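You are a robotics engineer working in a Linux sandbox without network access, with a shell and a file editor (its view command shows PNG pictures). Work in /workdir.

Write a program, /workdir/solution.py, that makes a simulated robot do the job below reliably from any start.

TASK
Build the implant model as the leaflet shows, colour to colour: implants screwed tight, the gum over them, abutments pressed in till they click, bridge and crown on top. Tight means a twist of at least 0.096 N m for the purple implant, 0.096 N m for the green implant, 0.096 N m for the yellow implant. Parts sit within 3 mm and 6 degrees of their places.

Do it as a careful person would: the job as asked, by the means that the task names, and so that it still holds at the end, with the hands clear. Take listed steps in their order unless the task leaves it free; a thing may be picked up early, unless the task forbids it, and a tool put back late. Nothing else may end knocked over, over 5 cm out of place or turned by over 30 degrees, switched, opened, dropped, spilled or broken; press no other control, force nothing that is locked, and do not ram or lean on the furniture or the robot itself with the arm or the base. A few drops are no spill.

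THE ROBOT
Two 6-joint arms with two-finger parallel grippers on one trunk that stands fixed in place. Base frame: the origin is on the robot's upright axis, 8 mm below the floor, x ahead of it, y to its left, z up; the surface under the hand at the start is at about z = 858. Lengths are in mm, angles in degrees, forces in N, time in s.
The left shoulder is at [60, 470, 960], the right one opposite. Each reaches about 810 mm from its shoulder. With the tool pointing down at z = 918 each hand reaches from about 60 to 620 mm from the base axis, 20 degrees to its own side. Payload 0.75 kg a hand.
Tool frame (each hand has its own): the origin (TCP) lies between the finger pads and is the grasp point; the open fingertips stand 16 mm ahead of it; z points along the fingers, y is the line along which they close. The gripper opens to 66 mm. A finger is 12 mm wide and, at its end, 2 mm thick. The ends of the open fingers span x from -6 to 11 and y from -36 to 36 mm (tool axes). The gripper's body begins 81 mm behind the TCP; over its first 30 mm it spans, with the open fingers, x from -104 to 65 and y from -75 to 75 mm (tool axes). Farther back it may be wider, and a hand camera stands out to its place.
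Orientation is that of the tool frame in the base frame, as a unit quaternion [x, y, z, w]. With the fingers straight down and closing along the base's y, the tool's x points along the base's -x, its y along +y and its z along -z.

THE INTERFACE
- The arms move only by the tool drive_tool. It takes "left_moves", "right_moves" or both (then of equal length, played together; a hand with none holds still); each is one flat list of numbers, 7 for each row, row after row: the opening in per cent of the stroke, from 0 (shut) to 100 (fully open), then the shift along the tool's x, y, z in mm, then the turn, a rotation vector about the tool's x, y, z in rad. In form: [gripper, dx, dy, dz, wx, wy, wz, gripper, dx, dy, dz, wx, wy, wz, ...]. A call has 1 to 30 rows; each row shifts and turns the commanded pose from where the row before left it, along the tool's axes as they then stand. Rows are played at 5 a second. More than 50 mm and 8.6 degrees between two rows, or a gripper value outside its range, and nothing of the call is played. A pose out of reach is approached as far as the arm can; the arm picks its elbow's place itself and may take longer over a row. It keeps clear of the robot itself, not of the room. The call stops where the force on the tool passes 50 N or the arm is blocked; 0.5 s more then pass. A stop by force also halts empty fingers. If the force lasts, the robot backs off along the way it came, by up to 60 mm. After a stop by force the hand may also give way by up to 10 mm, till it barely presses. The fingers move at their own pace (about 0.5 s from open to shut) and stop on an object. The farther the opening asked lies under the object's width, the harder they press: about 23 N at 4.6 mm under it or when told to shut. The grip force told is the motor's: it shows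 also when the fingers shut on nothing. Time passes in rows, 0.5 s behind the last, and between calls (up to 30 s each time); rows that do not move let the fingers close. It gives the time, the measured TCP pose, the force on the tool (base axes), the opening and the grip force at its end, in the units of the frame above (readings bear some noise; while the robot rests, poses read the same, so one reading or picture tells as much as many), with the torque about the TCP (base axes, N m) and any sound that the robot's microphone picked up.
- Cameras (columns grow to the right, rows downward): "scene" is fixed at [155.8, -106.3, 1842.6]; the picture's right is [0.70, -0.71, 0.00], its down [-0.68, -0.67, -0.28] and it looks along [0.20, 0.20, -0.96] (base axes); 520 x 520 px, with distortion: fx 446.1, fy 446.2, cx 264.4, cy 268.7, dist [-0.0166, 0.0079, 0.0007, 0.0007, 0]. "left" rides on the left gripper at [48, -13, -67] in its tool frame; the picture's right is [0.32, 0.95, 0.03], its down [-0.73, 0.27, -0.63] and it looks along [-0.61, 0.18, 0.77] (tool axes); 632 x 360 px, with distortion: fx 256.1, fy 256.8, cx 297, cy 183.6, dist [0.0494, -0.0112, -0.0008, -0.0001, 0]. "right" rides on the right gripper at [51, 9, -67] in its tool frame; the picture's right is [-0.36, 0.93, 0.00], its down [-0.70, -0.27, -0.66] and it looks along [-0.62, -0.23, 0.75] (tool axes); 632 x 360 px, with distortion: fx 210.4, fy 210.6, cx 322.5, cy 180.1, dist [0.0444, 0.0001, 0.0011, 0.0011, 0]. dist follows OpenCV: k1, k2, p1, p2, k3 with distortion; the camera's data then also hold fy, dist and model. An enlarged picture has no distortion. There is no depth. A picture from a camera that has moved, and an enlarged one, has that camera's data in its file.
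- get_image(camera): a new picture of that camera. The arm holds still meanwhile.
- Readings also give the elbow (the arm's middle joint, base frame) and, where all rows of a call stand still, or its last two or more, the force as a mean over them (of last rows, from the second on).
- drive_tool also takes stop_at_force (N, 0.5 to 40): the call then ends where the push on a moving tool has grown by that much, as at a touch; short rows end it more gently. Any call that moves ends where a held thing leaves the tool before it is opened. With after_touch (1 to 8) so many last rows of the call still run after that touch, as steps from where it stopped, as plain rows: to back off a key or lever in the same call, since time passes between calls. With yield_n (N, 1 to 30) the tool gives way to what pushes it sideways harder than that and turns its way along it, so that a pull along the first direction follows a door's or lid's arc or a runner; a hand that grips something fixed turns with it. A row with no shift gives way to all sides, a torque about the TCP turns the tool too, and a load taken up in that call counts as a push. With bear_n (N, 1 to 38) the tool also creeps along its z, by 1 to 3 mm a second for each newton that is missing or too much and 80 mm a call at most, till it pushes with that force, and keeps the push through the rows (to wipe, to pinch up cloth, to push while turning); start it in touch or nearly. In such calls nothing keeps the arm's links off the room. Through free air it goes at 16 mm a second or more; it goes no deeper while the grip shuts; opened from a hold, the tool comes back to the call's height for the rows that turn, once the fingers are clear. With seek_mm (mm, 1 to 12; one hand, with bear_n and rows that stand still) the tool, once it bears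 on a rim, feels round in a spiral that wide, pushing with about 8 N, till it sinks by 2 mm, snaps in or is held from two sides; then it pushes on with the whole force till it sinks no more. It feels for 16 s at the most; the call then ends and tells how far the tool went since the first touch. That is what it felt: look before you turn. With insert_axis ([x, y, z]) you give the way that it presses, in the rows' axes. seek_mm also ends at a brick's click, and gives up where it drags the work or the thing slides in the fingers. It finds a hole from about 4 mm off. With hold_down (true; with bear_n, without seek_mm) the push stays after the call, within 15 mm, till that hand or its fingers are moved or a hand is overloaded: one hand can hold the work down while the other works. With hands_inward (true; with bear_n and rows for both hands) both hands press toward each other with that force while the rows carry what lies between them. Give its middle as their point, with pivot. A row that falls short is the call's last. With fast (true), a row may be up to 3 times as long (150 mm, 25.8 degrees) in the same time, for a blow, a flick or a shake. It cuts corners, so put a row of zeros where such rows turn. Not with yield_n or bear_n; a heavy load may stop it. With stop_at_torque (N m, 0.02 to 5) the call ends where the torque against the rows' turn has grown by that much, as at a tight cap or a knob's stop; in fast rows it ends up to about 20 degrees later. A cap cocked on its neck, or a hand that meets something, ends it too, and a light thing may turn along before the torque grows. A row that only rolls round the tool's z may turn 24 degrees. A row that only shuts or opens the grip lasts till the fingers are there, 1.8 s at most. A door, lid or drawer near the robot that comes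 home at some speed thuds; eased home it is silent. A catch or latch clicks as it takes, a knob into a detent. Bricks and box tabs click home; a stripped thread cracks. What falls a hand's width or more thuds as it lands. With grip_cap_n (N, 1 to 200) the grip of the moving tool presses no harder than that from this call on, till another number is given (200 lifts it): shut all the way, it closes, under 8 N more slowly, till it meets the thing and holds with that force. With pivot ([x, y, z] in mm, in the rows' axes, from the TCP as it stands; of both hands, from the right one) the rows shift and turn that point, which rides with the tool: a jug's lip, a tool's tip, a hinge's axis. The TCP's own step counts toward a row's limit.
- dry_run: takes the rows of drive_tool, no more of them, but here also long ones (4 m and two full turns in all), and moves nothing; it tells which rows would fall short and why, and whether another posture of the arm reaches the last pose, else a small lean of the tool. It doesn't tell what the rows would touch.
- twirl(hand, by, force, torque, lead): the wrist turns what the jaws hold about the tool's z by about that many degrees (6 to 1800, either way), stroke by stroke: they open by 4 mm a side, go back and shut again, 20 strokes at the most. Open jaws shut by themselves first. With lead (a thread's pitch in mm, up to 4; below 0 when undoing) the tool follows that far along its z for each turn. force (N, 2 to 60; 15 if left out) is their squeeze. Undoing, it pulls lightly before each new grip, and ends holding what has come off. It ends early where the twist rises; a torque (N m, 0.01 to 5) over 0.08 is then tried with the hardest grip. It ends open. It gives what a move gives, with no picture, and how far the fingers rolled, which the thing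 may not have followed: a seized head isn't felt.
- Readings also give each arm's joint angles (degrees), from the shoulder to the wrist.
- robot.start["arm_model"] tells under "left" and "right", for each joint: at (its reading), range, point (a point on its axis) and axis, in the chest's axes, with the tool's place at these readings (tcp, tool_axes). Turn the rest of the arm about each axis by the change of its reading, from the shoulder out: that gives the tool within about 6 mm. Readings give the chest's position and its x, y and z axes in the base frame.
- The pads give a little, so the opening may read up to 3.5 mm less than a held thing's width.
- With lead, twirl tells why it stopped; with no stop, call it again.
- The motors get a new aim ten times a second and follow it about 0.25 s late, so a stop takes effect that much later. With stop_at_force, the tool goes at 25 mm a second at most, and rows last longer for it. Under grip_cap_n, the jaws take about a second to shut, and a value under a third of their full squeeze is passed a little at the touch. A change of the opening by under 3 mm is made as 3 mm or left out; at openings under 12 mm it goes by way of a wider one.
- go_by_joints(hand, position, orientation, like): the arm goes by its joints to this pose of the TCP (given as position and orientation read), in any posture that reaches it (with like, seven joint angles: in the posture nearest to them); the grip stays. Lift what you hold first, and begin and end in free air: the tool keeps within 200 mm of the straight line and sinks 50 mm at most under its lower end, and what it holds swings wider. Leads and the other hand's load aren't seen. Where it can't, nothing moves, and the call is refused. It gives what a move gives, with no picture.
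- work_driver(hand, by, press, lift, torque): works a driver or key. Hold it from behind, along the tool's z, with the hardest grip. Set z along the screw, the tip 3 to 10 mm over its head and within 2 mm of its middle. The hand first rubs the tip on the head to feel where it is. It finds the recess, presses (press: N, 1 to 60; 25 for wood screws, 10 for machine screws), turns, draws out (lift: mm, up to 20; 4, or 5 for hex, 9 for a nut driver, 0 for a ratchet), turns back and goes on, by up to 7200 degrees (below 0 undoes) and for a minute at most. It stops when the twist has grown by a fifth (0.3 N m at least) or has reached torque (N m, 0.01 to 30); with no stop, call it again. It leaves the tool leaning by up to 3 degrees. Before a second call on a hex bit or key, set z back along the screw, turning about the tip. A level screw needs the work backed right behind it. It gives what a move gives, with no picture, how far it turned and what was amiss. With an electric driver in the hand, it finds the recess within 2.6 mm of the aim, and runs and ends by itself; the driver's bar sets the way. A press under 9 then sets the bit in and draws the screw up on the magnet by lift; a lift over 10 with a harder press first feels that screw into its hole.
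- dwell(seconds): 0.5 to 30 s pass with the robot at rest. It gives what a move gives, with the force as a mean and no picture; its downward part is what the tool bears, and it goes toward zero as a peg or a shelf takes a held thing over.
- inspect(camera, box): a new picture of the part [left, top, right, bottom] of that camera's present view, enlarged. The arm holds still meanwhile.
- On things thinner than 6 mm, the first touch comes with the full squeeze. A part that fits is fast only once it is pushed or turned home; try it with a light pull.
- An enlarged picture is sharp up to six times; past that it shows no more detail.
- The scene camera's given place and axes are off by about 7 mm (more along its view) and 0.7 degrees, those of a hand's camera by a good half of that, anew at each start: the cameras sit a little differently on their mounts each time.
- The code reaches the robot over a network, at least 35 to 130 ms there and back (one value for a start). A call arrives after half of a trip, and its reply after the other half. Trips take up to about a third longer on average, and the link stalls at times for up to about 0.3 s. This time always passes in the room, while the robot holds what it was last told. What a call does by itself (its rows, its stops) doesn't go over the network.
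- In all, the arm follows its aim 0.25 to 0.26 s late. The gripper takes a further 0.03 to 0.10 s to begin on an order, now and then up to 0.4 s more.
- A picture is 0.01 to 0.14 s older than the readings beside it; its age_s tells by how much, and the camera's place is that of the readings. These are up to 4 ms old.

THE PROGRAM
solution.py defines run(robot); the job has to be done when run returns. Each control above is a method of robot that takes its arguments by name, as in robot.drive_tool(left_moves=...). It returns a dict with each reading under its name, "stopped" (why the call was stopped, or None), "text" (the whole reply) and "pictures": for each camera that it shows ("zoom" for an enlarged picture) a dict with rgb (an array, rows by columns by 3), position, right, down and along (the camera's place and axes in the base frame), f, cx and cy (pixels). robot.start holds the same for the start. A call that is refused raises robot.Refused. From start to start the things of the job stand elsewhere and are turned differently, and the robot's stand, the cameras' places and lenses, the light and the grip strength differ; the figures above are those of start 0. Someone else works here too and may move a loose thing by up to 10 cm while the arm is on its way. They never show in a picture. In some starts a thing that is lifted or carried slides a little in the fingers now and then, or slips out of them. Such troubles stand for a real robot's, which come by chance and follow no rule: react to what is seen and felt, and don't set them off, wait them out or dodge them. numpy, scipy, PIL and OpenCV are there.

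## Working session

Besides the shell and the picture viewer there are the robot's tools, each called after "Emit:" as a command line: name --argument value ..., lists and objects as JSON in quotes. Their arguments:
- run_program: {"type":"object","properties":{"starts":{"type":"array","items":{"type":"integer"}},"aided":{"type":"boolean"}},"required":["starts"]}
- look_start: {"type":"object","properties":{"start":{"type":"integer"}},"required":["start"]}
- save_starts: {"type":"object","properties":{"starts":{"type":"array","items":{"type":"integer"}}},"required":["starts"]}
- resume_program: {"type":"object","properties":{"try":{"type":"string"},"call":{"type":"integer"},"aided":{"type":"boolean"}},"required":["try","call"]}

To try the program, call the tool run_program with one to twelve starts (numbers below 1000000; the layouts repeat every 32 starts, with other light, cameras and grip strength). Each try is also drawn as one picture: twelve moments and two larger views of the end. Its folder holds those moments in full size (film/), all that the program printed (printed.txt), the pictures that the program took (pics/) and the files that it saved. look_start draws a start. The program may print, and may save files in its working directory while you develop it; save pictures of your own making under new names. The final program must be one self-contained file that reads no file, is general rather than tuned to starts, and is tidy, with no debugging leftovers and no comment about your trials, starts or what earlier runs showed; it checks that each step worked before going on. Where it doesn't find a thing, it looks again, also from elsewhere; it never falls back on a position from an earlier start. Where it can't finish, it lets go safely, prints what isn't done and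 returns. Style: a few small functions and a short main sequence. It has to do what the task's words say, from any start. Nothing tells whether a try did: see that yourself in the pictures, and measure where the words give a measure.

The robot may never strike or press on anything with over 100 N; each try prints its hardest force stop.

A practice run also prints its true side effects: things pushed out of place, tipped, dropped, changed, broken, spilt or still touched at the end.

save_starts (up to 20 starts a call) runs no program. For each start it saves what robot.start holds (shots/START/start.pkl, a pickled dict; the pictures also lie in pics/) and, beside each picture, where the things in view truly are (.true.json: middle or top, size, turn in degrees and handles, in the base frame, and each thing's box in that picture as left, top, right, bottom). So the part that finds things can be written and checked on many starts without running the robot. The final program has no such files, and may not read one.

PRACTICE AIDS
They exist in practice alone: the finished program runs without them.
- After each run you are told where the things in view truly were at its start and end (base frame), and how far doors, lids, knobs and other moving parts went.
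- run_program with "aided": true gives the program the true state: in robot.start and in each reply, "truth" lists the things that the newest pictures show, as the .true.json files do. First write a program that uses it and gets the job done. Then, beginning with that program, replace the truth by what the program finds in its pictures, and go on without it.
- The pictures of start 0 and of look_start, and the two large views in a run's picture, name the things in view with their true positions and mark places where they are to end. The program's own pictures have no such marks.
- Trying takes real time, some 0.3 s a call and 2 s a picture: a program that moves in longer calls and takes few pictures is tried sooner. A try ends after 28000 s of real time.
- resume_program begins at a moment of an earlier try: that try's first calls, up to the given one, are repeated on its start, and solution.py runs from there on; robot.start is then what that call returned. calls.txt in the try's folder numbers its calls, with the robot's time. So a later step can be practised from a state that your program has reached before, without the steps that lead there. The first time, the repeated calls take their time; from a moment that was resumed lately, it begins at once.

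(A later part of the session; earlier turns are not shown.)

```bash
cd /workdir; cat src/40_things.py src/50_arm.py
```

```text
# ---------------------------------------------------------------- the things (mm at full size; the size is measured)

COLOURS = ("yellow", "purple", "green")
HOLE_X = {"yellow": -63, "purple": -21, "green": 63}
JAW_TOP, HEAD_HEIGHT, SHANK_LENGTH, PIN_LENGTH = 57, 14, 30, 9


def jaw_model():
    yield block(86, 23.8, 12, JAW_TOP, 5), "bone"
    yield block(105, 50, 0, 17, 2.1), "dark"
    for colour, bore in zip(COLOURS, (8.8, 9.95, 10.95)):
        yield lathe([(14.4, JAW_TOP)], HOLE_X[colour]), colour
        yield lathe([(bore, JAW_TOP)], HOLE_X[colour]), colour, -1
        yield lathe([(7.07, 17.1)], HOLE_X[colour], -37), colour


def implant_model(colour, threaded):
    ridge = 7 + COLOURS.index(colour)
    root = ridge - (1.3 if threaded else .5)
    yield lathe([(12, 30), (12, 43), (11, 44)]), colour
    yield lathe([(ridge - 3.3, 0), (root, 2.4 if threaded else 3.4), (root, 31)], sides=24), colour
    for z in range(4, 30, 4) if threaded else ():
        yield lathe([(root, z - 2), (ridge, z), (root, z + 2)], sides=24), colour


def abutment_model(colour):
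    pin = 4.4 + .75 * COLOURS.index(colour)
    yield lathe([(pin - 1.2, 0), (pin, 1.2), (pin, 10)]), colour
    yield lathe([(11, 9), (11, 12)]), colour
    yield lathe([(7, 11), (7, 28), (5, 30)]), colour


def gum_model():
    yield block(86, 24, 0, 15, 4.3), "pink"
    for x in HOLE_X.values():
        yield lathe([(13, 15)], x), "lit pink", -1


def tooth(rings, squareness, cusps, x=0):
    a = np.linspace(0, 2 * np.pi, 40, endpoint=False)
    r = (abs(np.cos(a)) ** squareness + abs(np.sin(a)) ** squareness) ** (-1 / squareness)
    return np.vstack([np.c_[x + half_x * r * np.cos(a), half_y * r * np.sin(a), z - wave * np.cos(cusps * a)]
                      for z, half_x, half_y, wave in rings]), "ivory"


def crown_model():
    yield tooth([(0, 12.7, 12.9, 0), (6, 16.3, 18.5, 0), (13, 17.4, 18.5, 0), (20, 18.2, 18.1, 0),
                 (26.7, 18.1, 17.1, 1.3), (31, 16.3, 14.9, 2.8)], 2.5, 2)


def bridge_model():
    for x in (-42, 0, 42):
        yield tooth([(0, 15.6, 14.9, 0), (6, 18.4, 18.7, 0), (13, 19.8, 18.7, 0), (20, 20.8, 18.4, 0),
                     (25.9, 20.4, 17.4, 1), (29.5, 18.2, 14.8, 3.7)], 3.2, 4, x)


def leaflet_model():
    yield [(x, y + d, z) for x in (-203, 203) for y, z in ((-93, 1), (51, 256)) for d in (0, .5)], "paper"
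    yield [(x, y, z) for x in (-200, 200) for y, z in ((-88, 0), (53, 250), (94, 0))], None


def lamp_model():
    yield lathe([(35.5, 0), (35.5, 6), (16, 16)], sides=24), "dark"
    yield lathe([(14, 10), (14, 60), (19, 75), (14, 100)], sides=12), "dark"
    yield np.vstack([lathe([(24, 60)], sides=12), lathe([(50, 500)], 30, sides=12)]), None


def fence_model():
    """What may stand round the jaw, in its frame, as long as nothing else has been looked at."""
    yield block(900, 300, 0, 60) + 170 * Y, None
    yield [(x, y, z) for x in (-900, 900) for y, z in ((105, 0), (250, 260), (600, 0))], None
    yield block(900, 200, 0, 600) + 390 * Y, None


class Thing:
    """attitudes, odd: the rotations in which it mostly rests, and those in which it may also be found."""

    def __init__(self, name, colour, attitudes, *models, odd=()):
        self.name, self.kind, self.colour, self.attitudes, self.odd = name, name.split()[-1], colour, attitudes, odd
        self.round = self.kind in ("implant", "abutment")
        self.models, self.place, self.level = [list(m) for m in models], None, None
        self.favourite, self.missed = np.eye(4), []
        self.resize(.96)

    def resize(self, scale):
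        self.scale, self.shapes = scale, [Shape(model, scale) for model in self.models]
        self.shape = self.shapes[0]

    def corners(self):
        return apply(self.place, self.shape.corners)

    def middle(self):
        return apply(self.place, self.shape.middle)

    def resting(self, rotation, over, level):
        """Its pose with that rotation, its middle over a point and its lowest point on a level."""
        spot = np.asarray(over[:2]) - (rotation @ self.shape.middle)[:2]
        return pose(rotation, [*spot, level - (self.shape.corners @ rotation[2]).min()])

    def fit(self, start, view, slack, reach, axes=np.eye(3)):
        place, score = fit(self.shape, start, view, slack, reach, axes)
        return fit(self.shapes[1], place, view, slack, 1.2, axes) if self.shapes[1:] else (place, score)


def attitudes(tilt, step, span=360):
    return [turn(Z, yaw) @ turn(Y, tilt) for yaw in range(0, span, step)]


def make_things():
    ends = attitudes(0, 360) + attitudes(180, 360) + attitudes(45, 45) + attitudes(140, 45)
    sides = [yaw @ turn(X, roll) for yaw in attitudes(0, 15) for roll in (90, 180)]
    things = [Thing("jaw", "bone", attitudes(0, 180), jaw_model()),
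              Thing("leaflet", "paper", [], leaflet_model()),
              Thing("gum", "pink", attitudes(0, 180), gum_model()),
              Thing("bridge", "ivory", attitudes(0, 15, 180), bridge_model()),
              Thing("crown", "ivory", attitudes(0, 30, 180), crown_model(), odd=sides + attitudes(90, 30))]
    for name, height in (("tall stand", 36), ("low stand", 20)):
        things.append(Thing(name, "wood", [np.eye(3), turn(X, 90)], [(block(84, 24, 0, height, 2), "wood")]))
    things += [Thing(f"{which} lamp", "dark", [np.eye(3)], lamp_model()) for which in ("first", "second")]
    for k, colour in enumerate(COLOURS):
        models = implant_model(colour, False), implant_model(colour, True)
        things.append(Thing(f"{colour} implant", colour, attitudes(79 + 2 * k, 20), *models, odd=ends))
        things.append(Thing(f"{colour} abutment", colour, attitudes(103, 20), abutment_model(colour), odd=ends))
    return {thing.name: thing for thing in things}


# ---------------------------------------------------------------- the arms

ELBOW, FOREARM, HAND = np.array([59.55, 0, 300]), 300, 199.7
LINKS = [(0 * X, Z), (0 * X, Y), (ELBOW, Y), (0 * X, X), (FOREARM * X, Y), (HAND * X, X)]
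LOWEST, HIGHEST = np.array([-130, -70, 25, -166, 14, -168]), np.array([130, 66, 165, 166, 119, 168])
STIFFNESS = np.array([43, 265, 227, 78, 37, 10.4]) * 1000 * np.radians(1) ** 2
WIDEST = 66.0
SOUNDS = {"snap": 1, "click": 1, "pop": -1}


def beads(start, end, count, crowding=1.0):
    """A row of balls (x, y, z, radius)."""
    return np.add(start, np.outer(np.linspace(0, 1, count) ** crowding, np.subtract(end, start)))


FINGER = np.vstack([beads((tip, .5, 15.2, .8), (root, 12, -40, 9.5), 11, 1.5)
                    for tip, root in ((-.5, -12), (4, 0), (8.5, 13))]
                   + [beads((-14, 11, z, 12), (20, 11, z, 12), 3) for z in (-54, -68)])
BODY = np.vstack([beads((4, -62, -91, 24), (4, 62, -91, 24), 7), beads((-20, 0, -100, 24), (30, 0, -88, 22), 3),
                  beads((60, -16, -83, 20), (60, 16, -83, 20), 3), beads((-6, 0, -120, 34), (0, 0, -205, 38), 4)]
                 + [beads((-94, y, -114, 20), (-45, y, -128, 20), 3) for y in (-11, 11)])


def hand_balls(opening):
    finger = FINGER + [0, opening / 2, 0, 0]
    return np.vstack([finger, finger * [1, -1, 1, 1], BODY])


@functools.lru_cache(None)
def hand_shape(opening):
    """The fingers and the gripper's body, a little larger than they are."""
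    tip = [(x, y, 16.5) for x in (-1.5, 9.7) for y in (-.7, 2)]
    waist = [(x, y, -14) for x in (-12.5, 16) for y in (1.8, 16)]
    root = [(x, y, z) for x, z in ((-26, -54), (24, -40), (24, -54)) for y in (2, 24)]
    fingers = [(np.add(corners, opening / 2 * Y) * [1, side, 1],) for side in (-1, 1)
               for corners in (tip + waist, waist + root)]
    return Shape(fingers + [(block(20, 76, -105, -60),), (block(36, 30, -235, -100),),
                            (block(40, 23, -142, -97) - 72 * X,), (block(20, 25, -98, -76) + 50 * X,)])


def fingertips(opening):
    corners = [(x, y, 16) for x in (-.7, 8.9) for y in (-.35, 1.25)]
    corners += [(-11.2, 2.55, -14), (15, 2.55, -14), (-11.2, 8.65, -14), (15, 14.65, -14)]
    return Shape([(np.add(corners, opening / 2 * Y) * [1, side, 1], "dark") for side in (-1, 1)])


FOREARM_SHAPE = Shape([(block(180, 32, -30, 30) + 150 * X,)])
SUBSETS = np.array(list(itertools.product((0, 1), repeat=6))[1:])


class Arm:
    """joints and tool are true values: the motors' readings with the calibrated offsets."""

    def __init__(self, robot, name):
        self.robot, self.name, side = robot, name, 1 if name == "right" else -1
        self.signs, self.shoulder = np.array([side, 1, 1, side, 1, side]), np.array([60, -470 * side, 960])
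        self.parked = np.array([85 * side, -12, 100, 0, 92, 0])
        self.offsets, self.slack, self.opening = np.zeros(6), np.zeros((3, 6)), WIDEST
        self.held, self.grasp, self.clicks = None, None, 0
        self.note(robot.start)
        self.aim = self.joints
        self.camera = Camera(robot, name, self)

    def frames(self, joints):
        frame, out = pose(position=self.shoulder), []
        for (link, axis), degrees in zip(LINKS, np.transpose(joints - np.array([0, 0, 90, 0, 0, 0]))):
            frame = frame @ pose(turn(axis, degrees), link)
            out.append(frame)
        return out

    def tool_at(self, joints):
        return self.frames(joints)[-1] @ pose(turn(Y, 90))

    def solve(self, tool):
        """The joints for one tool pose or many; out of reach, the elbow comes out straight."""
        x, y, z = np.transpose(tool[..., :3, 3] - HAND * tool[..., :3, 2] - self.shoulder)
        upper, crook = norm(ELBOW), np.arctan2(ELBOW[0], ELBOW[2])
        bend = np.arccos(np.clip((x * x + y * y + z * z - upper ** 2 - FOREARM ** 2) / (2 * upper * FOREARM), -1, 1))
        lean = np.arctan2(np.hypot(x, y), z) - np.arctan2(FOREARM * np.sin(bend), upper + FOREARM * np.cos(bend))
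        arm = np.degrees([np.arctan2(y, x), lean - crook, bend + crook])
        m = turn(Y, 90 - arm[1] - arm[2]) @ turn(Z, -arm[0]) @ tool[..., :3, :3] @ turn(Y, -90)
        wrist = np.degrees([np.arctan2(m[..., 1, 0], -m[..., 2, 0]), np.arccos(np.clip(m[..., 0, 0], -1, 1)),
                            np.arctan2(m[..., 0, 1], m[..., 0, 2])])
        return np.transpose(np.concatenate([arm, wrist]))

    def jacobian(self, joints, point):
        """How a point that rides with the tool shifts (mm), and the tool turns, for a degree of each joint."""
        frames = self.frames(joints)
        axes = np.array([frame[:3, :3] @ axis for frame, (_, axis) in zip(frames, LINKS)])
        return np.c_[np.radians(np.cross(axes, [point - frame[:3, 3] for frame in frames])), axes].T

    def balls(self, joints, opening, load=None):
        """Balls that fill the forearm, the hand and a load (points in the tool frame), for many postures."""
        frames = self.frames(joints)
        hand = hand_balls(opening) if load is None else np.vstack([hand_balls(opening), np.c_[load, 0 * load[:, 0]]])
        forearm = beads((60, 0, 0, 36), (260, 0, 0, 36), 6)
        points = [balls[:, :3] @ frame[:, :3, :3].swapaxes(1, 2) + frame[:, None, :3, 3]
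                  for balls, frame in ((hand, frames[5] @ pose(turn(Y, 90))), (forearm, frames[2]))]
        return np.concatenate(points, axis=1), np.r_[hand[:, 3], forearm[:, 3]]

    def load(self):
        return apply(self.grasp, self.held.shape.corners[::5]) if self.held else None

    def bodies(self):
        return [(hand_shape(round(self.width)), self.tool), (FOREARM_SHAPE, self.frames(self.joints)[2])]

    def note(self, reply):
        """Takes in a reply; the joint and the pose readings are merged, as both are rounded."""
        read = np.delete(reply[f"{self.name}_joint angles"], 2) * self.signs
        told = pose(Rotation.from_quat(reply[f"{self.name}_orientation"]).as_matrix(), reply[f"{self.name}_position"])
        trust = np.repeat([.2, .4], 3)
        slopes = self.jacobian(read, told[:3, 3]) * trust[:, None]
        read += np.linalg.solve(slopes.T @ slopes + np.eye(6), slopes.T @ (gap(self.tool_at(read), told) * trust))
        self.reply, self.joints, self.width = reply, read + self.offsets, reply[f"{self.name}_gripper_width"]
        self.tool = self.tool_at(self.joints)
        if self.held:
            self.held.place = self.tool @ self.grasp
            if self.width < 4 or "left the tool" in reply["text"]:
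                self.held.place, self.held = None, None

    def lag(self, joints, ways):
        """How far the aim must lie from the joints to move each one up (1) or down (-1), or to hold it (0)."""
        lean, forearm = np.radians([joints[1] + 11, joints[1] + joints[2]])
        load = 5.9 * np.sin(lean) + 3.4 * np.sin(forearm)
        sag, friction = np.array([0, -.3 - .17 * load, -.25, 0, -.05, 0]), [.14, .6 + .09 * load, .55, .22, .3, .13]
        return sag + ways * friction + self.slack[ways + 1, range(6)] - self.offsets

    def play(self, aims, **options):
        """Sends the motors through these aims, one row each; tells whether they got through."""
        for first in range(0, len(aims), 30):
            tools = self.tool_at(np.array([self.aim, *aims[first:first + 30]]))
            steps = inv(tools[:-1]) @ tools[1:]
            rows = np.c_[np.full(len(steps), 100 * self.opening / WIDEST), steps[:, :3, 3],
                         Rotation.from_matrix(steps[:, :3, :3]).as_rotvec()]
            self.note(self.robot.drive_tool(**{f"{self.name}_moves": rows.ravel().tolist()}, **options))
            self.aim = aims[first:first + 30][-1]
            self.clicks += sum(self.reply["text"].count(sound) * worth for sound, worth in SOUNDS.items())
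            if self.reply["stopped"]:
                self.jump(self.joints)
                return False
        return True

    def jump(self, joints):
        """Aims the motors at a posture outright, whatever their aim was."""
        aim, self.aim = joints + self.lag(joints, np.zeros(6, int)), self.joints - self.offsets
        tool = self.tool_at(aim)
        with contextlib.suppress(self.robot.Refused):
            self.note(self.robot.go_by_joints(hand=self.name, position=tool[:3, 3].tolist(),
                                              orientation=Rotation.from_matrix(tool[:3, :3]).as_quat().tolist(),
                                              like=np.insert(aim * self.signs, 2, 0).tolist()))
            self.aim = aim

    def ease(self):
        """Takes off the push, by aiming the motors at where they are."""
        self.play(np.linspace(self.aim, self.joints + self.lag(self.joints, np.zeros(6, int)), 7)[1:])

    def follow(self, path, pace=1.0):
        """Moves through these postures, easing in and out, with the aim leading each joint by its lag."""
        path = np.array([self.joints, *np.clip(path, LOWEST - 4, HIGHEST + 4)])
        tools = self.tool_at(fine := subdivide(path))
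        turns = Rotation.from_matrix((inv(tools[:-1]) @ tools[1:])[:, :3, :3]).magnitude()
        cost = np.max([norm(np.diff(tools[:, :3, 3], axis=0), axis=1) / 50, np.degrees(turns) / 14,
                       abs(np.diff(fine, axis=0)).max(1) / 16], axis=0) / pace + 1e-6
        share = np.linspace(0, 1, int(1.5 * cost.sum()) + 4)[1:]
        at = np.interp((3 - 2 * share) * share ** 2 * cost.sum(), np.r_[0, cost.cumsum()], range(len(fine)))
        stops = np.transpose([np.interp(at, range(len(fine)), joint) for joint in fine.T])
        ways, aims, passed = np.zeros(6, int), [], path[0]
        for stop in stops:
            moves = abs(stop - passed) > .15
            ways, passed = np.where(moves, np.sign(stop - passed), ways).astype(int), np.where(moves, stop, passed)
            aims.append(stop + self.lag(stop, ways))
        return self.play(aims, fast=True)

    def shift(self, by, pace=.3):
        """Moves the tool along a straight line."""
        return self.follow(self.solve(shifted(self.tool, np.linspace(0, by, 5)[1:])), pace)

    def nudge(self, step):
        """A small move of some joints, from which their lag is learnt."""
        ways, goal = np.sign(step).astype(int), self.joints + step
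        if abs(step).max() > 2.5 or joint_margin(goal) < -4:
            self.follow([goal], .3)
            return
        aim = goal + self.lag(goal, ways)
        self.play([self.aim + (aim - self.aim) * share for share in (.6, .9, 1)])
        short = (goal - self.joints) * abs(ways)
        stuck = short * ways > np.maximum(.7 * abs(step), abs(step) - .06)
        self.slack[ways + 1, range(6)] += np.clip(.5 * short + .07 * ways * stuck, -.3, .3)
        self.slack = np.clip(self.slack, -.9, .9)
        self.slack[1] = (self.slack[0] + self.slack[2]) / 2

    def settle(self, goal, tolerance, point=(0, 0, 0), tries=14):
        """Brings a point of the tool frame, and the tool's turn, within the tolerance (mm, degrees) of a pose.

        Each joint moves in small jerks, so only those are moved that are worth their jerk."""
        goal, point = goal @ pose(position=point), pose(position=point)
        for k in range(tries):
            error = gap(self.tool @ point, goal) / tolerance
            if norm(error) < 1 + k / tries:
                return True
            slopes = self.jacobian(self.joints, goal[:3, 3]) / np.array(tolerance)[:, None] * SUBSETS[:, None]
            steps = np.linalg.solve(slopes.swapaxes(1, 2) @ slopes + .02 * np.eye(6), (error @ slopes)[..., None])
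            rest, jerks = norm(error - (slopes @ steps)[..., 0], axis=1), .09 * norm(slopes, axis=(1, 2))
            self.nudge(steps[np.hypot(rest, jerks).argmin(), :, 0])
        return norm(gap(self.tool @ point, goal) / tolerance) < 2.5

    def dipped(self, joints, depth):
        """The posture in which the shoulder alone has lowered the tool by that much."""
        return joints + np.eye(6)[1] * np.degrees(depth / norm((self.tool_at(joints)[:3, 3] - self.shoulder)[:2]))

    def dip(self, depth, pace=.12):
        return self.follow([self.dipped(self.joints, depth)], pace)

    def push(self, newtons, point):
        """Adds a downward force at a point, by aiming each joint as far beyond as it will give."""
        self.play([self.aim - newtons * self.jacobian(self.joints, point)[2] / STIFFNESS] * 3)

    def grip(self, opening, force=200):
        self.opening = min(opening, WIDEST)
        return self.play([self.aim] * 2, grip_cap_n=force)


def subdivide(path, step=2.0):
    return np.vstack([path[:1]] + [np.linspace(a, b, int(abs(b - a).max() / step) + 2)[1:]
                                   for a, b in zip(path[:-1], path[1:])])


def joint_margin(joints):
    return np.minimum(joints - LOWEST, HIGHEST - joints).min(axis=-1)
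```

```bash
cd /workdir; cat src/60_bench.py
```

```text
# ---------------------------------------------------------------- the bench: what is where, and ways between it


class Trouble(Exception):
    """A step that can't be done."""


class Bench:
    def __init__(self, robot):
        self.robot, self.scene = robot, Camera(robot, "scene")
        self.arms = [Arm(robot, "left"), Arm(robot, "right")]
        self.things, self.homes = make_things(), {}
        self.jaw, self.table, self.top, self.fences = self.things["jaw"], 850.0, None, []

    def other(self, arm):
        return self.arms[arm is self.arms[0]]

    def grow(self, factor):
        for thing in self.things.values():
            thing.resize(thing.scale * factor)

    def seat(self, part, level):
        """The pose of a part over its place, at a level above the jaw's top."""
        x = {"gum": 0, "bridge": 21, "crown": HOLE_X["yellow"]}.get(part.kind, HOLE_X.get(part.colour))
        return self.jaw.place @ pose(position=part.scale * np.array([x, 0, JAW_TOP + level]))

    def fix(self, part, level):
        """Notes a part as mounted; the gum counts as a piece of the jaw from then on."""
        part.level, part.place = level, self.seat(part, level)
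        if part.kind == "gum":
            self.jaw.models[0] += [(corners + JAW_TOP * Z, *rest) for corners, *rest in part.models[0]]
            self.jaw.colour, part.place = part.colour, None
            self.jaw.resize(self.jaw.scale)

    def found(self, thing, place):
        thing.place = place
        self.homes.setdefault(thing, place)
        for part in self.things.values():
            if part.level is not None and part.place is not None:
                part.place = self.seat(part, part.level)

    def loose(self, without):
        """The things, but one, that may be lifted."""
        return [t for t in self.things.values() if t.place is not None and t.level is None and t is not without
                and t.kind not in ("jaw", "leaflet", "lamp")]

    def solids(self, *without):
        things = [(t.shape, t.place) for t in self.things.values() if t.place is not None and t not in without]
        return things + [body for arm in self.arms if arm not in without for body in arm.bodies()]

    def room(self, arm, joints, opening, without=(), load=None):
        """For each posture, the arm's least gap to the things, and to the table."""
        points, radii = arm.balls(joints, opening, load)
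        flat, sizes = points.reshape(-1, 3), np.tile(radii, len(points))
        gaps = [shape.room(place, flat, sizes) for shape, place in self.solids(arm, *without) + self.fences]
        return np.min(gaps, axis=0).reshape(len(points), -1).min(1), (points[..., 2] - radii).min(1) - self.table


def routes(arm, goal):
    yield [goal]
    for lift in (25, 50, 90, 150):
        yield [arm.dipped((arm.joints + goal) / 2, -lift), goal]
        yield [arm.dipped(arm.joints, -lift), arm.dipped(goal, -lift), goal]
    for lift, shoulder, elbow in itertools.product((50, 120), (-15, -40), (80, 110)):
        tucked = [np.r_[end[0], shoulder, elbow, end[3:]] for end in (arm.joints, goal)]
        yield [arm.dipped(arm.joints, -lift), *tucked, arm.dipped(goal, -lift), goal]
    random = np.random.default_rng(0)
    for spread in np.linspace(5, 30, 150):
        first, last = arm.dipped(arm.joints, -random.uniform(0, 80)), arm.dipped(goal, -random.uniform(0, 80))
        between = np.linspace(first, last, 5)[1:-1:2] + random.normal(0, spread, (2, 6))
        yield [first, *np.clip(between, LOWEST, HIGHEST), last, goal]


def travel(bench, arm, goal):
    """Takes an arm to a posture by the lowest way that keeps clear of everything."""
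    best, least = None, 12.0
    for route in routes(arm, goal):
        postures = subdivide(np.array([arm.joints, *route]))
        things, table = bench.room(arm, postures, arm.width, [arm.held], arm.load())
        gaps = np.minimum(things, table - 8)
        gone = np.r_[0, np.cumsum(abs(np.diff(postures, axis=0)).max(1))]
        lack = np.max(np.minimum(18, np.minimum(gaps[0] + gone / 2, gaps[-1] + (gone[-1] - gone) / 2)) - gaps)
        if lack < least:
            best, least = route, lack
        if lack < 1:
            break
    return best is not None and arm.follow(best, .7 if arm.held else 1)


def park(bench, *arms):
    for arm in arms or bench.arms:
        if abs(arm.joints - arm.parked).max() > 8:
            if not any(travel(bench, arm, arm.parked) for _ in range(3)):
                raise Trouble(f"the {arm.name} arm found no free way back")
            arm.jump(arm.parked)


# ---------------------------------------------------------------- finding things

AREAS = {"jaw": (3000, 25000), "gum": (1500, 16000), "bridge": (1500, 12000), "crown": (400, 5000),
         "stand": (1200, 25000), "lamp": (2000, 16000), "implant": (60, 2500), "abutment": (40, 2000)}


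def recognise(bench, thing, view, spot, way):
    """Tries the attitudes of a thing on the patch near a spot; returns the best pose and its score."""
    view.behind(bench.solids(thing))
    reach, best = .7 * thing.shape.radius, (None, 0)
    slack = [10, 10, 10, 20, 20, 20] if thing.round else [15, 15, 4, 1, 1, 10]
    rounds = (thing.attitudes, False, 0), (thing.odd, False, .04), (thing.odd and thing.attitudes + thing.odd, True, .08)
    for rotations, on_top, doubt in rounds:
        guesses = [thing.resting(turn(Z, way) @ rotation, spot, bench.table) for rotation in rotations]
        guesses = [overlay(thing.shape, grounded(bench, thing, guess, view, on_top), view, reach) for guess in guesses]
        for guess, _ in sorted(guesses, key=lambda guess: -guess[1])[:6]:
            place, score = thing.fit(grounded(bench, thing, guess, view, on_top), view, slack, 4 + reach / 10)
            if .3 < score < .8:
                place, score = thing.fit(place, view, slack, 3)
            seen, whole = outline(thing.shape, place, view)
            score *= min(1, len(seen) / (.4 * whole + 1))
            if score - doubt > best[1]:
                far = norm(place[:3, 3] - view.eye) > 400
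                best = grounded(bench, thing, place, view, on_top) if far else place, score - doubt
            if best[1] > .85:
                return best
    return best


def grounded(bench, thing, place, view, on_top):
    """Slides a pose along the sight line to the table, or as far above it as keeps it out of the other things.

    With on_top, it ends in front of them all."""
    core = apply(place, {"implant": 37, "abutment": 16}.get(thing.kind, 8) * thing.scale * Z)
    lifts = np.arange(0, 120 if thing.odd else 1, 1.5) + bench.table - apply(place, thing.shape.corners)[:, 2].min()
    steps = np.outer(lifts, (core - view.eye) / min(core[2] - view.eye[2], -1))
    free = np.ones(len(steps), bool)
    for other in bench.things.values():
        if other.kind in ("jaw", "stand") and other.place is not None:
            free &= other.shape.room(other.place, core + steps, np.full(len(steps), 5.0)) > 0
    return shifted(place, steps[np.argmax(np.minimum.accumulate(free[::-1])[::-1] if on_top else free)])


def search(bench, thing, camera, views):
    """Looks closely at each patch in the views that may be the thing; sets its place if it is found."""
    level, radius = bench.table + min(thing.shape.half[2], 25), min(thing.shape.radius, 120)
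    rivals = [t for t in bench.things.values() if t.round and t.colour == thing.colour and t.level is None]
    spots, best = [], (None, .33 if thing.kind == "lamp" else .6)
    for view in views:
        for spot, way in blobs(view.behind(bench.solids(thing)), thing.colour, level, AREAS[thing.kind]):
            if 180 < spot[0] < 850 and all(norm(spot - other) > 12 for other, _ in spots):
                spots.append((spot, way))
    last_seen = [350, 0, 0] if thing.place is None else thing.middle()
    for spot, way in sorted(spots, key=lambda s: norm(s[0] - last_seen)):
        view = camera.look([spot], 1.2 * radius + 15)
        found = recognise(bench, thing, view, spot, way)
        others = (recognise(bench, rival, view, spot, way)[1] for rival in rivals if rival is not thing)
        if found[1] > best[1] and (found[1] > .8 or found[1] > max(others, default=0)):
            best = found
        if best[1] > .8:
            break
    if best[0] is not None:
        bench.found(thing, best[0])
    return best[0] is not None


def overview(bench):
    return [bench.scene.look([[480, y, bench.table]], 290, balance=True) for y in (0, 300, -280)]


def find_leaflet(bench):
    leaflet, behind = bench.things["leaflet"], bench.jaw.place[:3, 3] + [260, 120, 0]
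    view, found = bench.scene.look([behind + 100 * Z], 380).behind(bench.solids(leaflet)), []
    for scale, yaw in itertools.product((.95, .975, 1, 1.025), range(-110, -69, 10)):
        leaflet.resize(scale)
        guess = overlay(leaflet.shape, pose(turn(Z, yaw), behind), view, 160)[0]
        found.append((*leaflet.fit(overlay(leaflet.shape, guess, view, 40)[0], view, [40, 40, 3, 1, 1, 8], 25), scale))
    leaflet.place, _, scale = max(found, key=lambda f: f[1])
    leaflet.resize(scale)


def survey(bench):
    find_leaflet(bench)
    views = overview(bench)
    for kind in ("stand", "lamp", "gum", "bridge", "crown", "implant", "abutment"):
        for thing in bench.things.values():
            if thing.kind == kind:
                search(bench, thing, bench.scene, views)
    feet = np.vstack([t.corners() for t in bench.things.values() if t.place is not None])[:, :2]
    bench.fences, bench.top = [], Piece([(*foot, z) for foot in feet[ConvexHull(feet).vertices] for z in (0, 2000)])


def stays(bench, thing, views):
    """Whether one of the views shows a thing where it is thought to be."""
    return thing.place is not None and any(
        fit(thing.shape, thing.place, view.behind(bench.solids(thing)), [2, 2, 1, 1, 1, 2], 3)[1] > .6
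        for view in views if view.holds(view.project(thing.middle())))


def sweep(bench, thing):
    """Looks for a thing with the hands' cameras, all over the table."""
    spots = [bench.jaw.place[:3, 3] + [x, y, 0] for x in (0, 140) for y in range(-375, 400, 150)]
    for spot in sorted(spots, key=lambda spot: spot[1] if thing.place is None else norm(spot - thing.middle())):
        arm = min(bench.arms, key=lambda arm: norm(arm.shoulder - spot))
        park(bench, bench.other(arm))
        postures = viewpoints(bench, arm, spot, (200, 300))
        for posture in sorted(postures, key=lambda joints: (arm.tool_at(joints) @ arm.camera.mount)[2, 2])[:1]:
            if travel(bench, arm, posture) and search(bench, thing, arm.camera, [arm.camera.look()]):
                return True
    return False


def refresh(bench, wanted):
    """With the arms out of the way, finds again whatever is no longer in its place."""
    park(bench)
    views = overview(bench)
    for thing in bench.things.values():
        if thing.level is not None or thing.kind in ("leaflet", "lamp"):
            continue
        seen = stays(bench, thing, views) or search(bench, thing, bench.scene, views)
        if not seen and (thing is wanted or thing.place is None) and not sweep(bench, thing) and thing is wanted:
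            raise Trouble(f"the {thing.name} was not found")


# ---------------------------------------------------------------- calibration on the jaw


def viewpoints(bench, arm, target, distances):
    """Free postures in which the hand's camera faces the target."""
    random = np.random.default_rng(0)
    facing = Rotation.random(20000, rng=random).as_matrix()
    eyes = target - facing[:, :, 2] * random.uniform(*distances, (len(facing), 1))
    tools = pose(facing @ turn(X, -12), eyes) @ inv(arm.camera.mount)
    postures = arm.solve(tools)
    postures = postures[(joint_margin(postures) > 4) & (facing[:, 2, 2] < -.5) & (tools[:, 2, 2] < -.4)][:500]
    return postures[np.minimum(*bench.room(arm, postures, WIDEST, [arm.held], arm.load())) > 22] if len(postures) else []


def unlike(postures, start, count):
    """Some of the postures, as different from each other as may be."""
    chosen = [start]
    for _ in range(min(count, len(postures))):
        apart = norm((postures[:, None] - chosen) * [3, 2, 2, 1, 1.5, .4], axis=2).min(1)
        chosen.append(postures[apart.argmax()])
    return chosen[1:]


def sight_jaw(bench, arm):
    """Pictures the jaw from all round; returns the joints and the jaw's pose in the camera for each view."""
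    jaw, sights, fingers = bench.jaw, [], []
    postures = unlike(viewpoints(bench, arm, jaw.middle(), (180, 300)), arm.joints, 12)
    while postures:
        postures.sort(key=lambda joints: abs(joints - arm.joints).max())
        if not travel(bench, arm, postures.pop(0)):
            continue
        view = arm.camera.look(balance=True).behind(arm.bodies())
        place = overlay(jaw.shape, jaw.place, view, 60)[0]
        for reach in (12, 8, 3):
            place, score = jaw.fit(place, view, [20, 20, 20, 5, 5, 5], reach)
        if score > .6:
            sights.append((arm, arm.joints, inv(view.camera) @ place))
        place, score = fit(fingertips(arm.width), arm.tool, view.behind([]), [4, 4, 4, .3, .3, .3], 8)
        fingers.append(inv(view.camera) @ place)
    park(bench, arm)
    return sights, np.median(fingers, axis=0)[:3, 3]


def calibrate(bench):
    """Finds the joints' offsets, the cameras' true seats, the things' size and the table's height."""
    jaw, cameras = bench.jaw, [arm.camera for arm in bench.arms] + [bench.scene]
    view = bench.scene.look(jaw.corners(), 15).behind(bench.solids(jaw))
    from_above = inv(view.camera) @ jaw.fit(jaw.place, view, [20, 20, 40, 3, 3, 3], 5)[0]
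    (left, right), fingers = zip(*[sight_jaw(bench, arm) for arm in bench.arms])
    sights, weights = left + right, np.ones((len(left + right), 1))

    def unpack(x):
        mounts = [moved(camera.mount, step) for camera, step in zip(cameras, x[12:30].reshape(3, 6))]
        return x[:12].reshape(2, 6), mounts, pose(turn(Z, x[33]), x[30:33]), 1 + x[34] / 100

    def misses(x):
        offsets, mounts, place, growth = unpack(x)
        seen = [(arm.tool_at(joints + offsets[bench.arms.index(arm)]) @ mounts[bench.arms.index(arm)], sight)
                for arm, joints, sight in sights] + [(mounts[2], from_above)]
        out = np.array([gap(place, camera @ pose(sight[:3, :3], growth * sight[:3, 3])) for camera, sight in seen])
        return np.r_[np.ravel(out[:-1] * weights / np.repeat([.5, .25], 3)), out[-1] / [1, 1, 2, .4, .4, .1],
                     np.ravel([apply(mount, seen) for mount, seen in zip(mounts, fingers)]) / .5,
                     x[:30] / ([1, .7, .7, 3, 3, 3] * 2 + [4, 4, 4, .5, .5, .5] * 2 + [8, 8, 12, .7, .7, .7])]

    x = np.r_[np.zeros(30), jaw.place[:3, 3], heading(jaw.place[:, 0]), 0]
    for _ in range(3):
        result = least_squares(misses, x, method="lm", x_scale=1.0, max_nfev=300)
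        x, spread = result.x, norm(result.fun[:6 * len(sights)].reshape(-1, 6), axis=1, keepdims=True) / weights
        weights = 1 / np.hypot(1, (spread / 4) ** 2)
    offsets, mounts, jaw.place, growth = unpack(x)
    for camera, mount in zip(cameras, mounts):
        camera.mount = mount
    for arm, offset in zip(bench.arms, offsets):
        arm.offsets = arm.offsets + offset
        arm.note(arm.reply)
    bench.grow(growth)
    bench.table = jaw.place[2, 3]
    return min(len(left), len(right)) > 4 and np.median(spread) < 4


def prepare(bench):
    for arm in bench.arms:
        arm.jump(arm.parked)
    for _ in range(3):
        if not search(bench, bench.jaw, bench.scene, overview(bench)):
            continue
        depth = bench.scene.mount[:3, 3] - bench.jaw.place[:3, 3]
        growth = (bench.scene.mount[2, 3] - bench.table) / depth[2]
        bench.jaw.place = shifted(bench.jaw.place, (1 - growth) * depth)
        bench.grow(growth)
        bench.fences = [(Shape(fence_model()), pose(turn(Z, -90), bench.jaw.place[:3, 3]))]
        if calibrate(bench):
            return survey(bench)
    raise Trouble("the jaw model was not seen well enough")
```

```bash
cd /workdir; cat src/70_plan.py src/80_handle.py
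```

```text
# ---------------------------------------------------------------- choosing grasps

HOVER = 24.0
Grasp = collections.namedtuple("Grasp", "tool width merit")
Reach = collections.namedtuple("Reach", "score arm tool opening width place")
SNUG, ROOMY, CRAMPED = [(4, 0)], [(7, 0)], [(7, 0), (3.5, 0), (6, 3), (6, -3)]


def grasp(point, facing, lean, roll, depth):
    """The tool's pose on a part: the pads close on a point, `depth` mm ahead of the TCP."""
    return pose(turn(Z, facing) @ turn(X, roll) @ turn(Y, 180 + lean), point) @ pose(position=(-3.3, 0, -depth))


def round_grasps(part):
    """Across the part, best with its lower end towards the camera, or end to end.

    Each seat: height, radius, the leans from the axis, depths and merit."""
    shank = 7 + COLOURS.index(part.colour)
    seats, blind = {"implant": ([(37, 12, 0, 180, (6, 9), 0), (19, shank, 75, 180, (8, 11), -3),
                                 (9, shank, 60, 180, (10,), -5)], 1),
                    "abutment": ([(22.5, 7, 0, 90, (9.5, 11), 0), (10.5, 11, 0, 180, (8, 11), -3)], 3)}[part.kind]
    for height, radius, least, most, depths, merit in seats:
        for lean, depth in itertools.product(np.arange(-172.5, 181, 7.5), depths):
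            if least <= abs(lean) <= most:
                yield Grasp(grasp(height * part.scale * Z, 0, lean, 0, depth), 2 * radius * part.scale,
                            merit - .6 * (depth - depths[0]) - blind * (35 < lean < 95))
    for facing, depth in itertools.product((0, 180), (9, 12)):
        tool = pose(turn(X, 90), part.shape.middle) @ grasp(0 * Z, facing, 0, 0, depth)
        yield Grasp(tool, 2 * part.shape.half[2], -8)


def flat_grasps(part):
    """Each seat: place along the part, facing and merit."""
    seats, height, width, depth = {"gum": ([(15, 0, 0), (40, 0, -2), (-42, 0, -2)], 8, 48, 10),
                                   "bridge": ([(0, 0, 0), (42, 0, -4), (-42, 0, -4)], 16, 38, 6),
                                   "crown": ([(0, 0, 0), (0, 90, -3)], 16, 37.5, 6)}[part.kind]
    leans = range(-170, 181, 10) if part.kind == "crown" else range(-50, 51, 10)
    for (x, facing, merit), flip, lean, roll in itertools.product(seats, (0, 180), leans, (0, -12, 12)):
        yield Grasp(grasp(np.array([x, 0, height]) * part.scale, facing + flip, lean, roll, depth),
                    width * part.scale, merit - abs(roll) / 2 - (min(abs(lean), 60) / 40) ** 2)


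def stand_grasps(stand):
    half = stand.shape.half
    for face, x, flip, lean in itertools.product(range(4), (0, -40, 40), (0, 180), (0, -20, 20, -40, 40)):
        width, height = half[[2, 1] if face % 2 else [1, 2]]
        tool = pose(turn(X, 90 * face), stand.shape.middle) @ grasp([x, 0, height - 7], flip, lean, 0, 8)
        yield Grasp(tool, 2 * width, -abs(x) / 20)


@functools.lru_cache(None)
def grasps(thing):
    kind = round_grasps if thing.round else stand_grasps if thing.kind == "stand" else flat_grasps
    return Grasp(*map(np.array, zip(*kind(thing))))


def twins(part, place):
    """The poses in which the part looks just the same."""
    if part.round:
        place = pose(turn(Z, heading(place[:, 2])) @ turn(Y, angle(place[:3, 2], Z)), place[:3, 3])
    return place @ pose(turn(Z, np.arange(0, 360, 15 if part.round else 180 if part.colour == "ivory" else 360)))


def raised(tools, height):
    """Tool poses drawn up in the plane of the fingers."""
    up = Z - tools[..., :3, 1] * tools[..., 2:3, 1]
    return pose(tools[..., :3, :3], tools[..., :3, 3] + height * up / norm(up, axis=-1, keepdims=True))


def straddles(part, place, tools, opening):
    """Whether the open fingers pass by the part itself on their way down to these poses."""
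    tips = hand_balls(opening)[hand_balls(opening)[:, 2] > -15]
    tools = np.array([raised(tools, height) for height in (0, 5, 10, 16)])
    points = tips[:, :3] @ tools[..., :3, :3].swapaxes(-1, -2) + tools[..., None, :3, 3]
    gaps = part.shape.room(place, points.reshape(-1, 3), np.resize(tips[:, 3], points.size // 3))
    return gaps.reshape(points.shape[:3]).min(axis=(0, 2)) > 1.5


def rate(bench, arm, part, place, tools, opening):
    """Scores tool poses at a part by their room, reach and lean; those that can't be had get minus infinity."""
    postures = np.array([arm.solve(raised(tools, height)) for height in (0, 9, HOVER)])
    margins, scores = joint_margin(postures).min(0), np.full(len(tools), -np.inf)
    some = np.flatnonzero(margins > 0)
    some = some[straddles(part, place, tools[some], opening)]
    if len(some):
        room = bench.room(arm, postures[:, some].reshape(-1, 6), opening, [part])
        gaps, floor = np.reshape(room, (2, 3, -1)).min(1)
        floor += np.clip(bench.table - apply(place, part.shape.corners)[:, 2].min(), 0, 4)
        lean = np.degrees(np.arccos(-tools[some, 2, 2].clip(-1)))
        score = 4 * np.log(gaps.clip(.1, 8) / 8) + floor.clip(None, 0) + (margins[some].clip(0, 10) - 10) / 4
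        score -= (lean / 50) ** 2 + 6 * abs(tools[some, 2, 1])
        score += 2 * (apart(tools[some], part.favourite) < 14) - 4 * sum(apart(tools[some], t) < 20 for t in part.missed)
        scores[some] = np.where((gaps > 1.2) & (floor > -1.5), score, -np.inf)
    return scores


def reaches(bench, arm, part, place, spreads, only=None, roll=.6):
    """For each grasp of the part at that place, the best way for the arm to have it, if there is one.

    spreads: the gaps that the open fingers may leave on each side, with a sideways shift."""
    holds, found = grasps(part), {}
    which = np.arange(len(holds.tool)) if only is None else np.array(list(only), int)
    tools = (twins(part, place)[:, None] @ holds.tool[which]).reshape(-1, 4, 4)
    which = np.resize(which, len(tools))
    keep = (tools[:, 2, 2] < -.05) & (abs(tools[:, 2, 1]) < roll)
    for (side, shift), width in itertools.product(spreads, set(holds.width[which[keep]])):
        some, opening = keep & (holds.width[which] == width), min(width + 2 * side, WIDEST)
        poses = tools[some] @ pose(position=shift * Y)
        scores = rate(bench, arm, part, place, poses, opening) - abs(shift) / 2 - abs(side - spreads[0][0]) / 2
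        for k, tool, score in zip(which[some], poses, scores + holds.merit[which[some]]):
            if score > (found[k].score if k in found else -np.inf):
                found[k] = Reach(score, arm, tool, opening, width, place)
    return found


def carry_to(bench, arm, place, spreads):
    """The way to have the held part at a place without changing the grasp, if there is one."""
    like = apart(twins(arm.held, arm.held.place)[:, None] @ grasps(arm.held).tool, arm.tool).min(0).argmin()
    return reaches(bench, arm, arm.held, place, spreads, [like], .3).get(like)


def best_pair(takes, puts):
    """The best (score, take, put) that share a grasp."""
    pairs = [(takes[k].score + puts[k].score, takes[k], puts[k]) for k in takes.keys() & puts.keys()]
    return max(pairs, key=lambda pair: pair[0], default=(-np.inf, None, None))


def clearance(thing, place, solids):
    points = np.linspace(thing.shape.corners[::5], np.roll(thing.shape.corners[::5], 7, axis=0), 9).reshape(-1, 3)
    return min(shape.room(at, apply(place, points), np.zeros(len(points))).min() for shape, at in solids)


def free_places(bench, part):
    """Resting poses on the table, clear of everything, in random order."""
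    random, solids = np.random.default_rng(0), bench.solids(part, *bench.arms)
    spots = bench.jaw.place[:3, 3] + random.uniform([-100, -330, 15], [170, 400, 15], (900, 3))
    sizes = np.full(len(spots), part.shape.half[1] + 12)
    gaps = np.min([shape.room(place, spots, sizes) for shape, place in solids], axis=0)
    spots = spots[(gaps > 15) & (bench.top.room(spots, 0 * sizes) < -25)]
    spots = spots[np.argsort(norm(spots - bench.jaw.place[:3, 3], axis=1) * random.uniform(.2, 1, len(spots)))]
    rests = [turn(X, 90), turn(Y, 90)] if part.kind == "crown" and part.place[2, 2] < -.7 else part.attitudes[:1] * 3
    for spot, rest in itertools.product(spots, rests):
        place = part.resting(turn(Z, random.uniform(0, 360)) @ rest, spot, bench.table)
        if clearance(part, place, solids) > 14:
            yield place


def plan_move(bench, part, goal, direct=True):
    """A take and a put: straight to the goal, or else to a place on the table from which the goal can be reached."""
    takes = {arm: reaches(bench, arm, part, part.place, CRAMPED) for arm in bench.arms}
    puts = {arm: reaches(bench, arm, part, goal, SNUG, roll=.1) for arm in bench.arms}
    best = max((best_pair(takes[arm], puts[arm] if direct else {}) for arm in bench.arms), key=lambda pair: pair[0])
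    for count, place in enumerate(itertools.islice(free_places(bench, part), 400)):
        if best[0] > -8 - count / 20 or not any(takes.values()):
            break
        there = {arm: reaches(bench, arm, part, place, ROOMY, {*takes[arm], *puts[arm]}, .24) for arm in bench.arms}
        onward = max(-50 - abs(place[1, 3]) / 20, *(best_pair(there[arm], puts[arm])[0] for arm in bench.arms))
        for arm in bench.arms:
            score, take, put = best_pair(takes[arm], there[arm])
            best = max(best, (score / 2 + onward - 3, take, put), key=lambda pair: pair[0])
    return best[1:]


def plan_aside(bench, thing, part):
    """A take and a put that move a thing a little away from a part; a stand stays near where it first was."""
    solids, home, places = bench.solids(thing, part, *bench.arms), bench.homes[thing], []
    now = clearance(part, part.place, [(thing.shape, thing.place)])
    for way, far, spin in itertools.product(range(0, 360, 30), (15, 25, 35), (0, -12, 12)):
        place = moved(thing.place, np.r_[turn(Z, way)[:, 0] * far, 0, 0, spin])
        middle, turned = apply(place, thing.shape.middle), 90 - abs(90 - angle(place[:3, 0], home[:3, 0]))
        strays = thing.kind == "stand" and (norm(middle - apply(home, thing.shape.middle)) > 37 or turned > 15)
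        gain = clearance(part, part.place, [(thing.shape, place)]) - now
        if gain > 7 and not strays and bench.top.room(middle[None], np.zeros(1)) < -5:
            places.append((gain + 3 * min(clearance(thing, place, solids), 5) - far / 10 - abs(spin) / 6, place))
    takes = {arm: reaches(bench, arm, thing, thing.place, CRAMPED) for arm in bench.arms}
    pairs = [(worth, best_pair(takes[arm], reaches(bench, arm, thing, place, SNUG, takes[arm])))
             for worth, place in sorted(places, key=lambda p: -p[0])[:15] for arm in bench.arms]
    return max(pairs, key=lambda p: p[0] + p[1][0] / 2, default=(0, [None] * 3))[1][1:]


# ---------------------------------------------------------------- handling


def refit(thing, view, slack, axes=np.eye(3)):
    """Fits a thing from where it is thought to be, or else from where its colours are."""
    found = thing.fit(thing.place, view, slack, 4, axes)
    if found[1] < .8:
        start = thing.fit(overlay(thing.shape, thing.place, view, 15)[0], view, slack, 8, axes)[0]
        found = max(found, thing.fit(start, view, slack, 4, axes), key=lambda f: f[1])
    return found


def glimpse(bench, arm, thing):
    """Measures a thing anew with the hand's camera; tells whether it was about where it was thought to be."""
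    view = arm.camera.look(thing.corners(), 10).behind(bench.solids(thing))
    found = refit(thing, view, [5, 5, 3, 10, 10, 10] if thing.round else [5, 5, 3, .5, .5, 5])
    if found[1] < .7 and thing.odd:
        anew = recognise(bench, thing, view, thing.middle(), heading(thing.place[:, 0]))
        found = max(found, anew, key=lambda f: f[1])
    if found[1] > .55:
        bench.found(thing, found[0])
    return found[1] > .55


def sight(bench, arm, thing):
    """Measures a thing with the hand's camera, from elsewhere if it can't be seen from here."""
    if glimpse(bench, arm, thing):
        return True
    postures = viewpoints(bench, arm, thing.middle(), (150, 240))
    postures = sorted(postures, key=lambda joints: norm((joints - arm.joints) * [3, 2, 2, 1, 1, .7]))[:30:10]
    return any(travel(bench, arm, joints) and glimpse(bench, arm, thing) for joints in postures)


def hover(bench, arm, posture):
    """Takes the arm to a posture that depends on the jaw's place, and measures that place anew."""
    return travel(bench, arm, posture()) and (
        glimpse(bench, arm, bench.jaw) or sight(bench, arm, bench.jaw) and travel(bench, arm, posture()))


def check_hold(bench, arm):
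    """Tells whether the part is still in the hand, and measures how it sits between the pads."""
    part = arm.held
    if part and part.kind != "stand":
        view = arm.camera.look(part.corners(), 10).behind(bench.solids(part))
        place, score = refit(part, view, [2, .5, 2, 1.5, 6, 1.5], arm.tool[:3, :3])
        if score > .45:
            part.place, arm.grasp = place, inv(arm.tool) @ place
    return part is not None


def descend(arm, tool, height, tolerance):
    """Lines the hand up over a pose, then sinks on to it; tells whether nothing was in the way."""
    above = raised(tool, height)
    if abs(tool[2, 1]) < .1:
        above = arm.tool_at(arm.dipped(arm.solve(tool), -height))
    arm.settle(above, [tolerance, tolerance, 4, 2, 2, 2])
    arm.follow([arm.joints + arm.solve(tool) - arm.solve(above)], .15)
    if arm.tool[2, 3] - tool[2, 3] < 10:
        arm.settle(tool, [1.5, 1.5, 1.2, 3, 3, 3], tries=5)
    return arm.tool[2, 3] - tool[2, 3] < 4


def take_up(bench, part, take):
    arm, arm.opening = take.arm, take.opening
    park(bench, bench.other(arm))
    if travel(bench, arm, arm.solve(raised(take.tool, HOVER))) and descend(arm, take.tool, HOVER, 1.0):
        arm.grip(0)
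        if abs(arm.width - take.width + 1.5) < 4.5:
            arm.held, arm.grasp = part, inv(arm.tool) @ part.place
            arm.grasp[1, 3] -= apply(arm.grasp, part.shape.middle)[1]
            arm.shift((10 if part.kind == "stand" else 40) * Z)
            return check_hold(bench, arm)
        arm.grip(arm.width + 6)
    part.missed.append(take.tool)
    arm.dip(-40, .3)
    return False


def let_go(arm, opening, height=40):
    arm.held = None
    arm.grip(opening)
    arm.dip(-height, .3)


def fetch(bench, part, plan):
    """Takes a part in hand, planning anew after each close look; returns where it is to be put."""
    take, put = plan()
    for looks in range(4):
        if take is None:
            break
        arm, arm.opening, part.favourite = take.arm, take.opening, take.tool
        park(bench, bench.other(arm))
        if not travel(bench, arm, arm.solve(raised(take.tool, HOVER + 14))):
            part.missed.append(take.tool)
        if not sight(bench, arm, part) and not sweep(bench, part):
            break
        take, put = plan()
        if take and take.arm is arm and apart(take.tool, part.favourite) < 16 + 8 * looks:
            return put if take_up(bench, part, take) else None
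    return None


def tool_for(part, grasp, place, like):
    """The tool pose, nearest to a given one, that brings a part in that grasp to a place."""
    held = like @ grasp
    if part.round:
        return pose(swing(held[:3, 2], place[:3, 2]) @ held[:3, :3], place[:3, 3]) @ inv(grasp)
    return min(twins(part, place), key=lambda twin: apart(twin, held)) @ inv(grasp)


def set_down(bench, put):
    """Lowers the held part on to the table and lets go."""
    arm, part = put.arm, put.arm.held
    tool = tool_for(part, arm.grasp, put.place, put.tool)
    if travel(bench, arm, arm.dipped(arm.solve(tool), -15)) and check_hold(bench, arm):
        arm.dip(part.corners()[:, 2].min() - bench.table + 3)
        let_go(arm, put.opening)


def put_away(bench):
    """Lays whatever is still in a hand on a free spot of the table."""
    for arm in bench.arms:
        for place in free_places(bench, arm.held) if arm.held else ():
            if put := carry_to(bench, arm, place, ROOMY):
                set_down(bench, put)
            if not arm.held:
                break


def shift_by_plan(bench, thing, plan):
    if put := fetch(bench, thing, plan):
        set_down(bench, put)
    return put is not None


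def make_room(bench, part):
    """Moves the nearest thing that hems a part in a little away from it; tells whether there was one to move."""
    gaps = {thing: clearance(part, part.place, [(thing.shape, thing.place)]) for thing in bench.loose(part)}
    return any(shift_by_plan(bench, thing, lambda: plan_aside(bench, thing, part))
               for thing in sorted(gaps, key=gaps.get) if gaps[thing] < 16)
```

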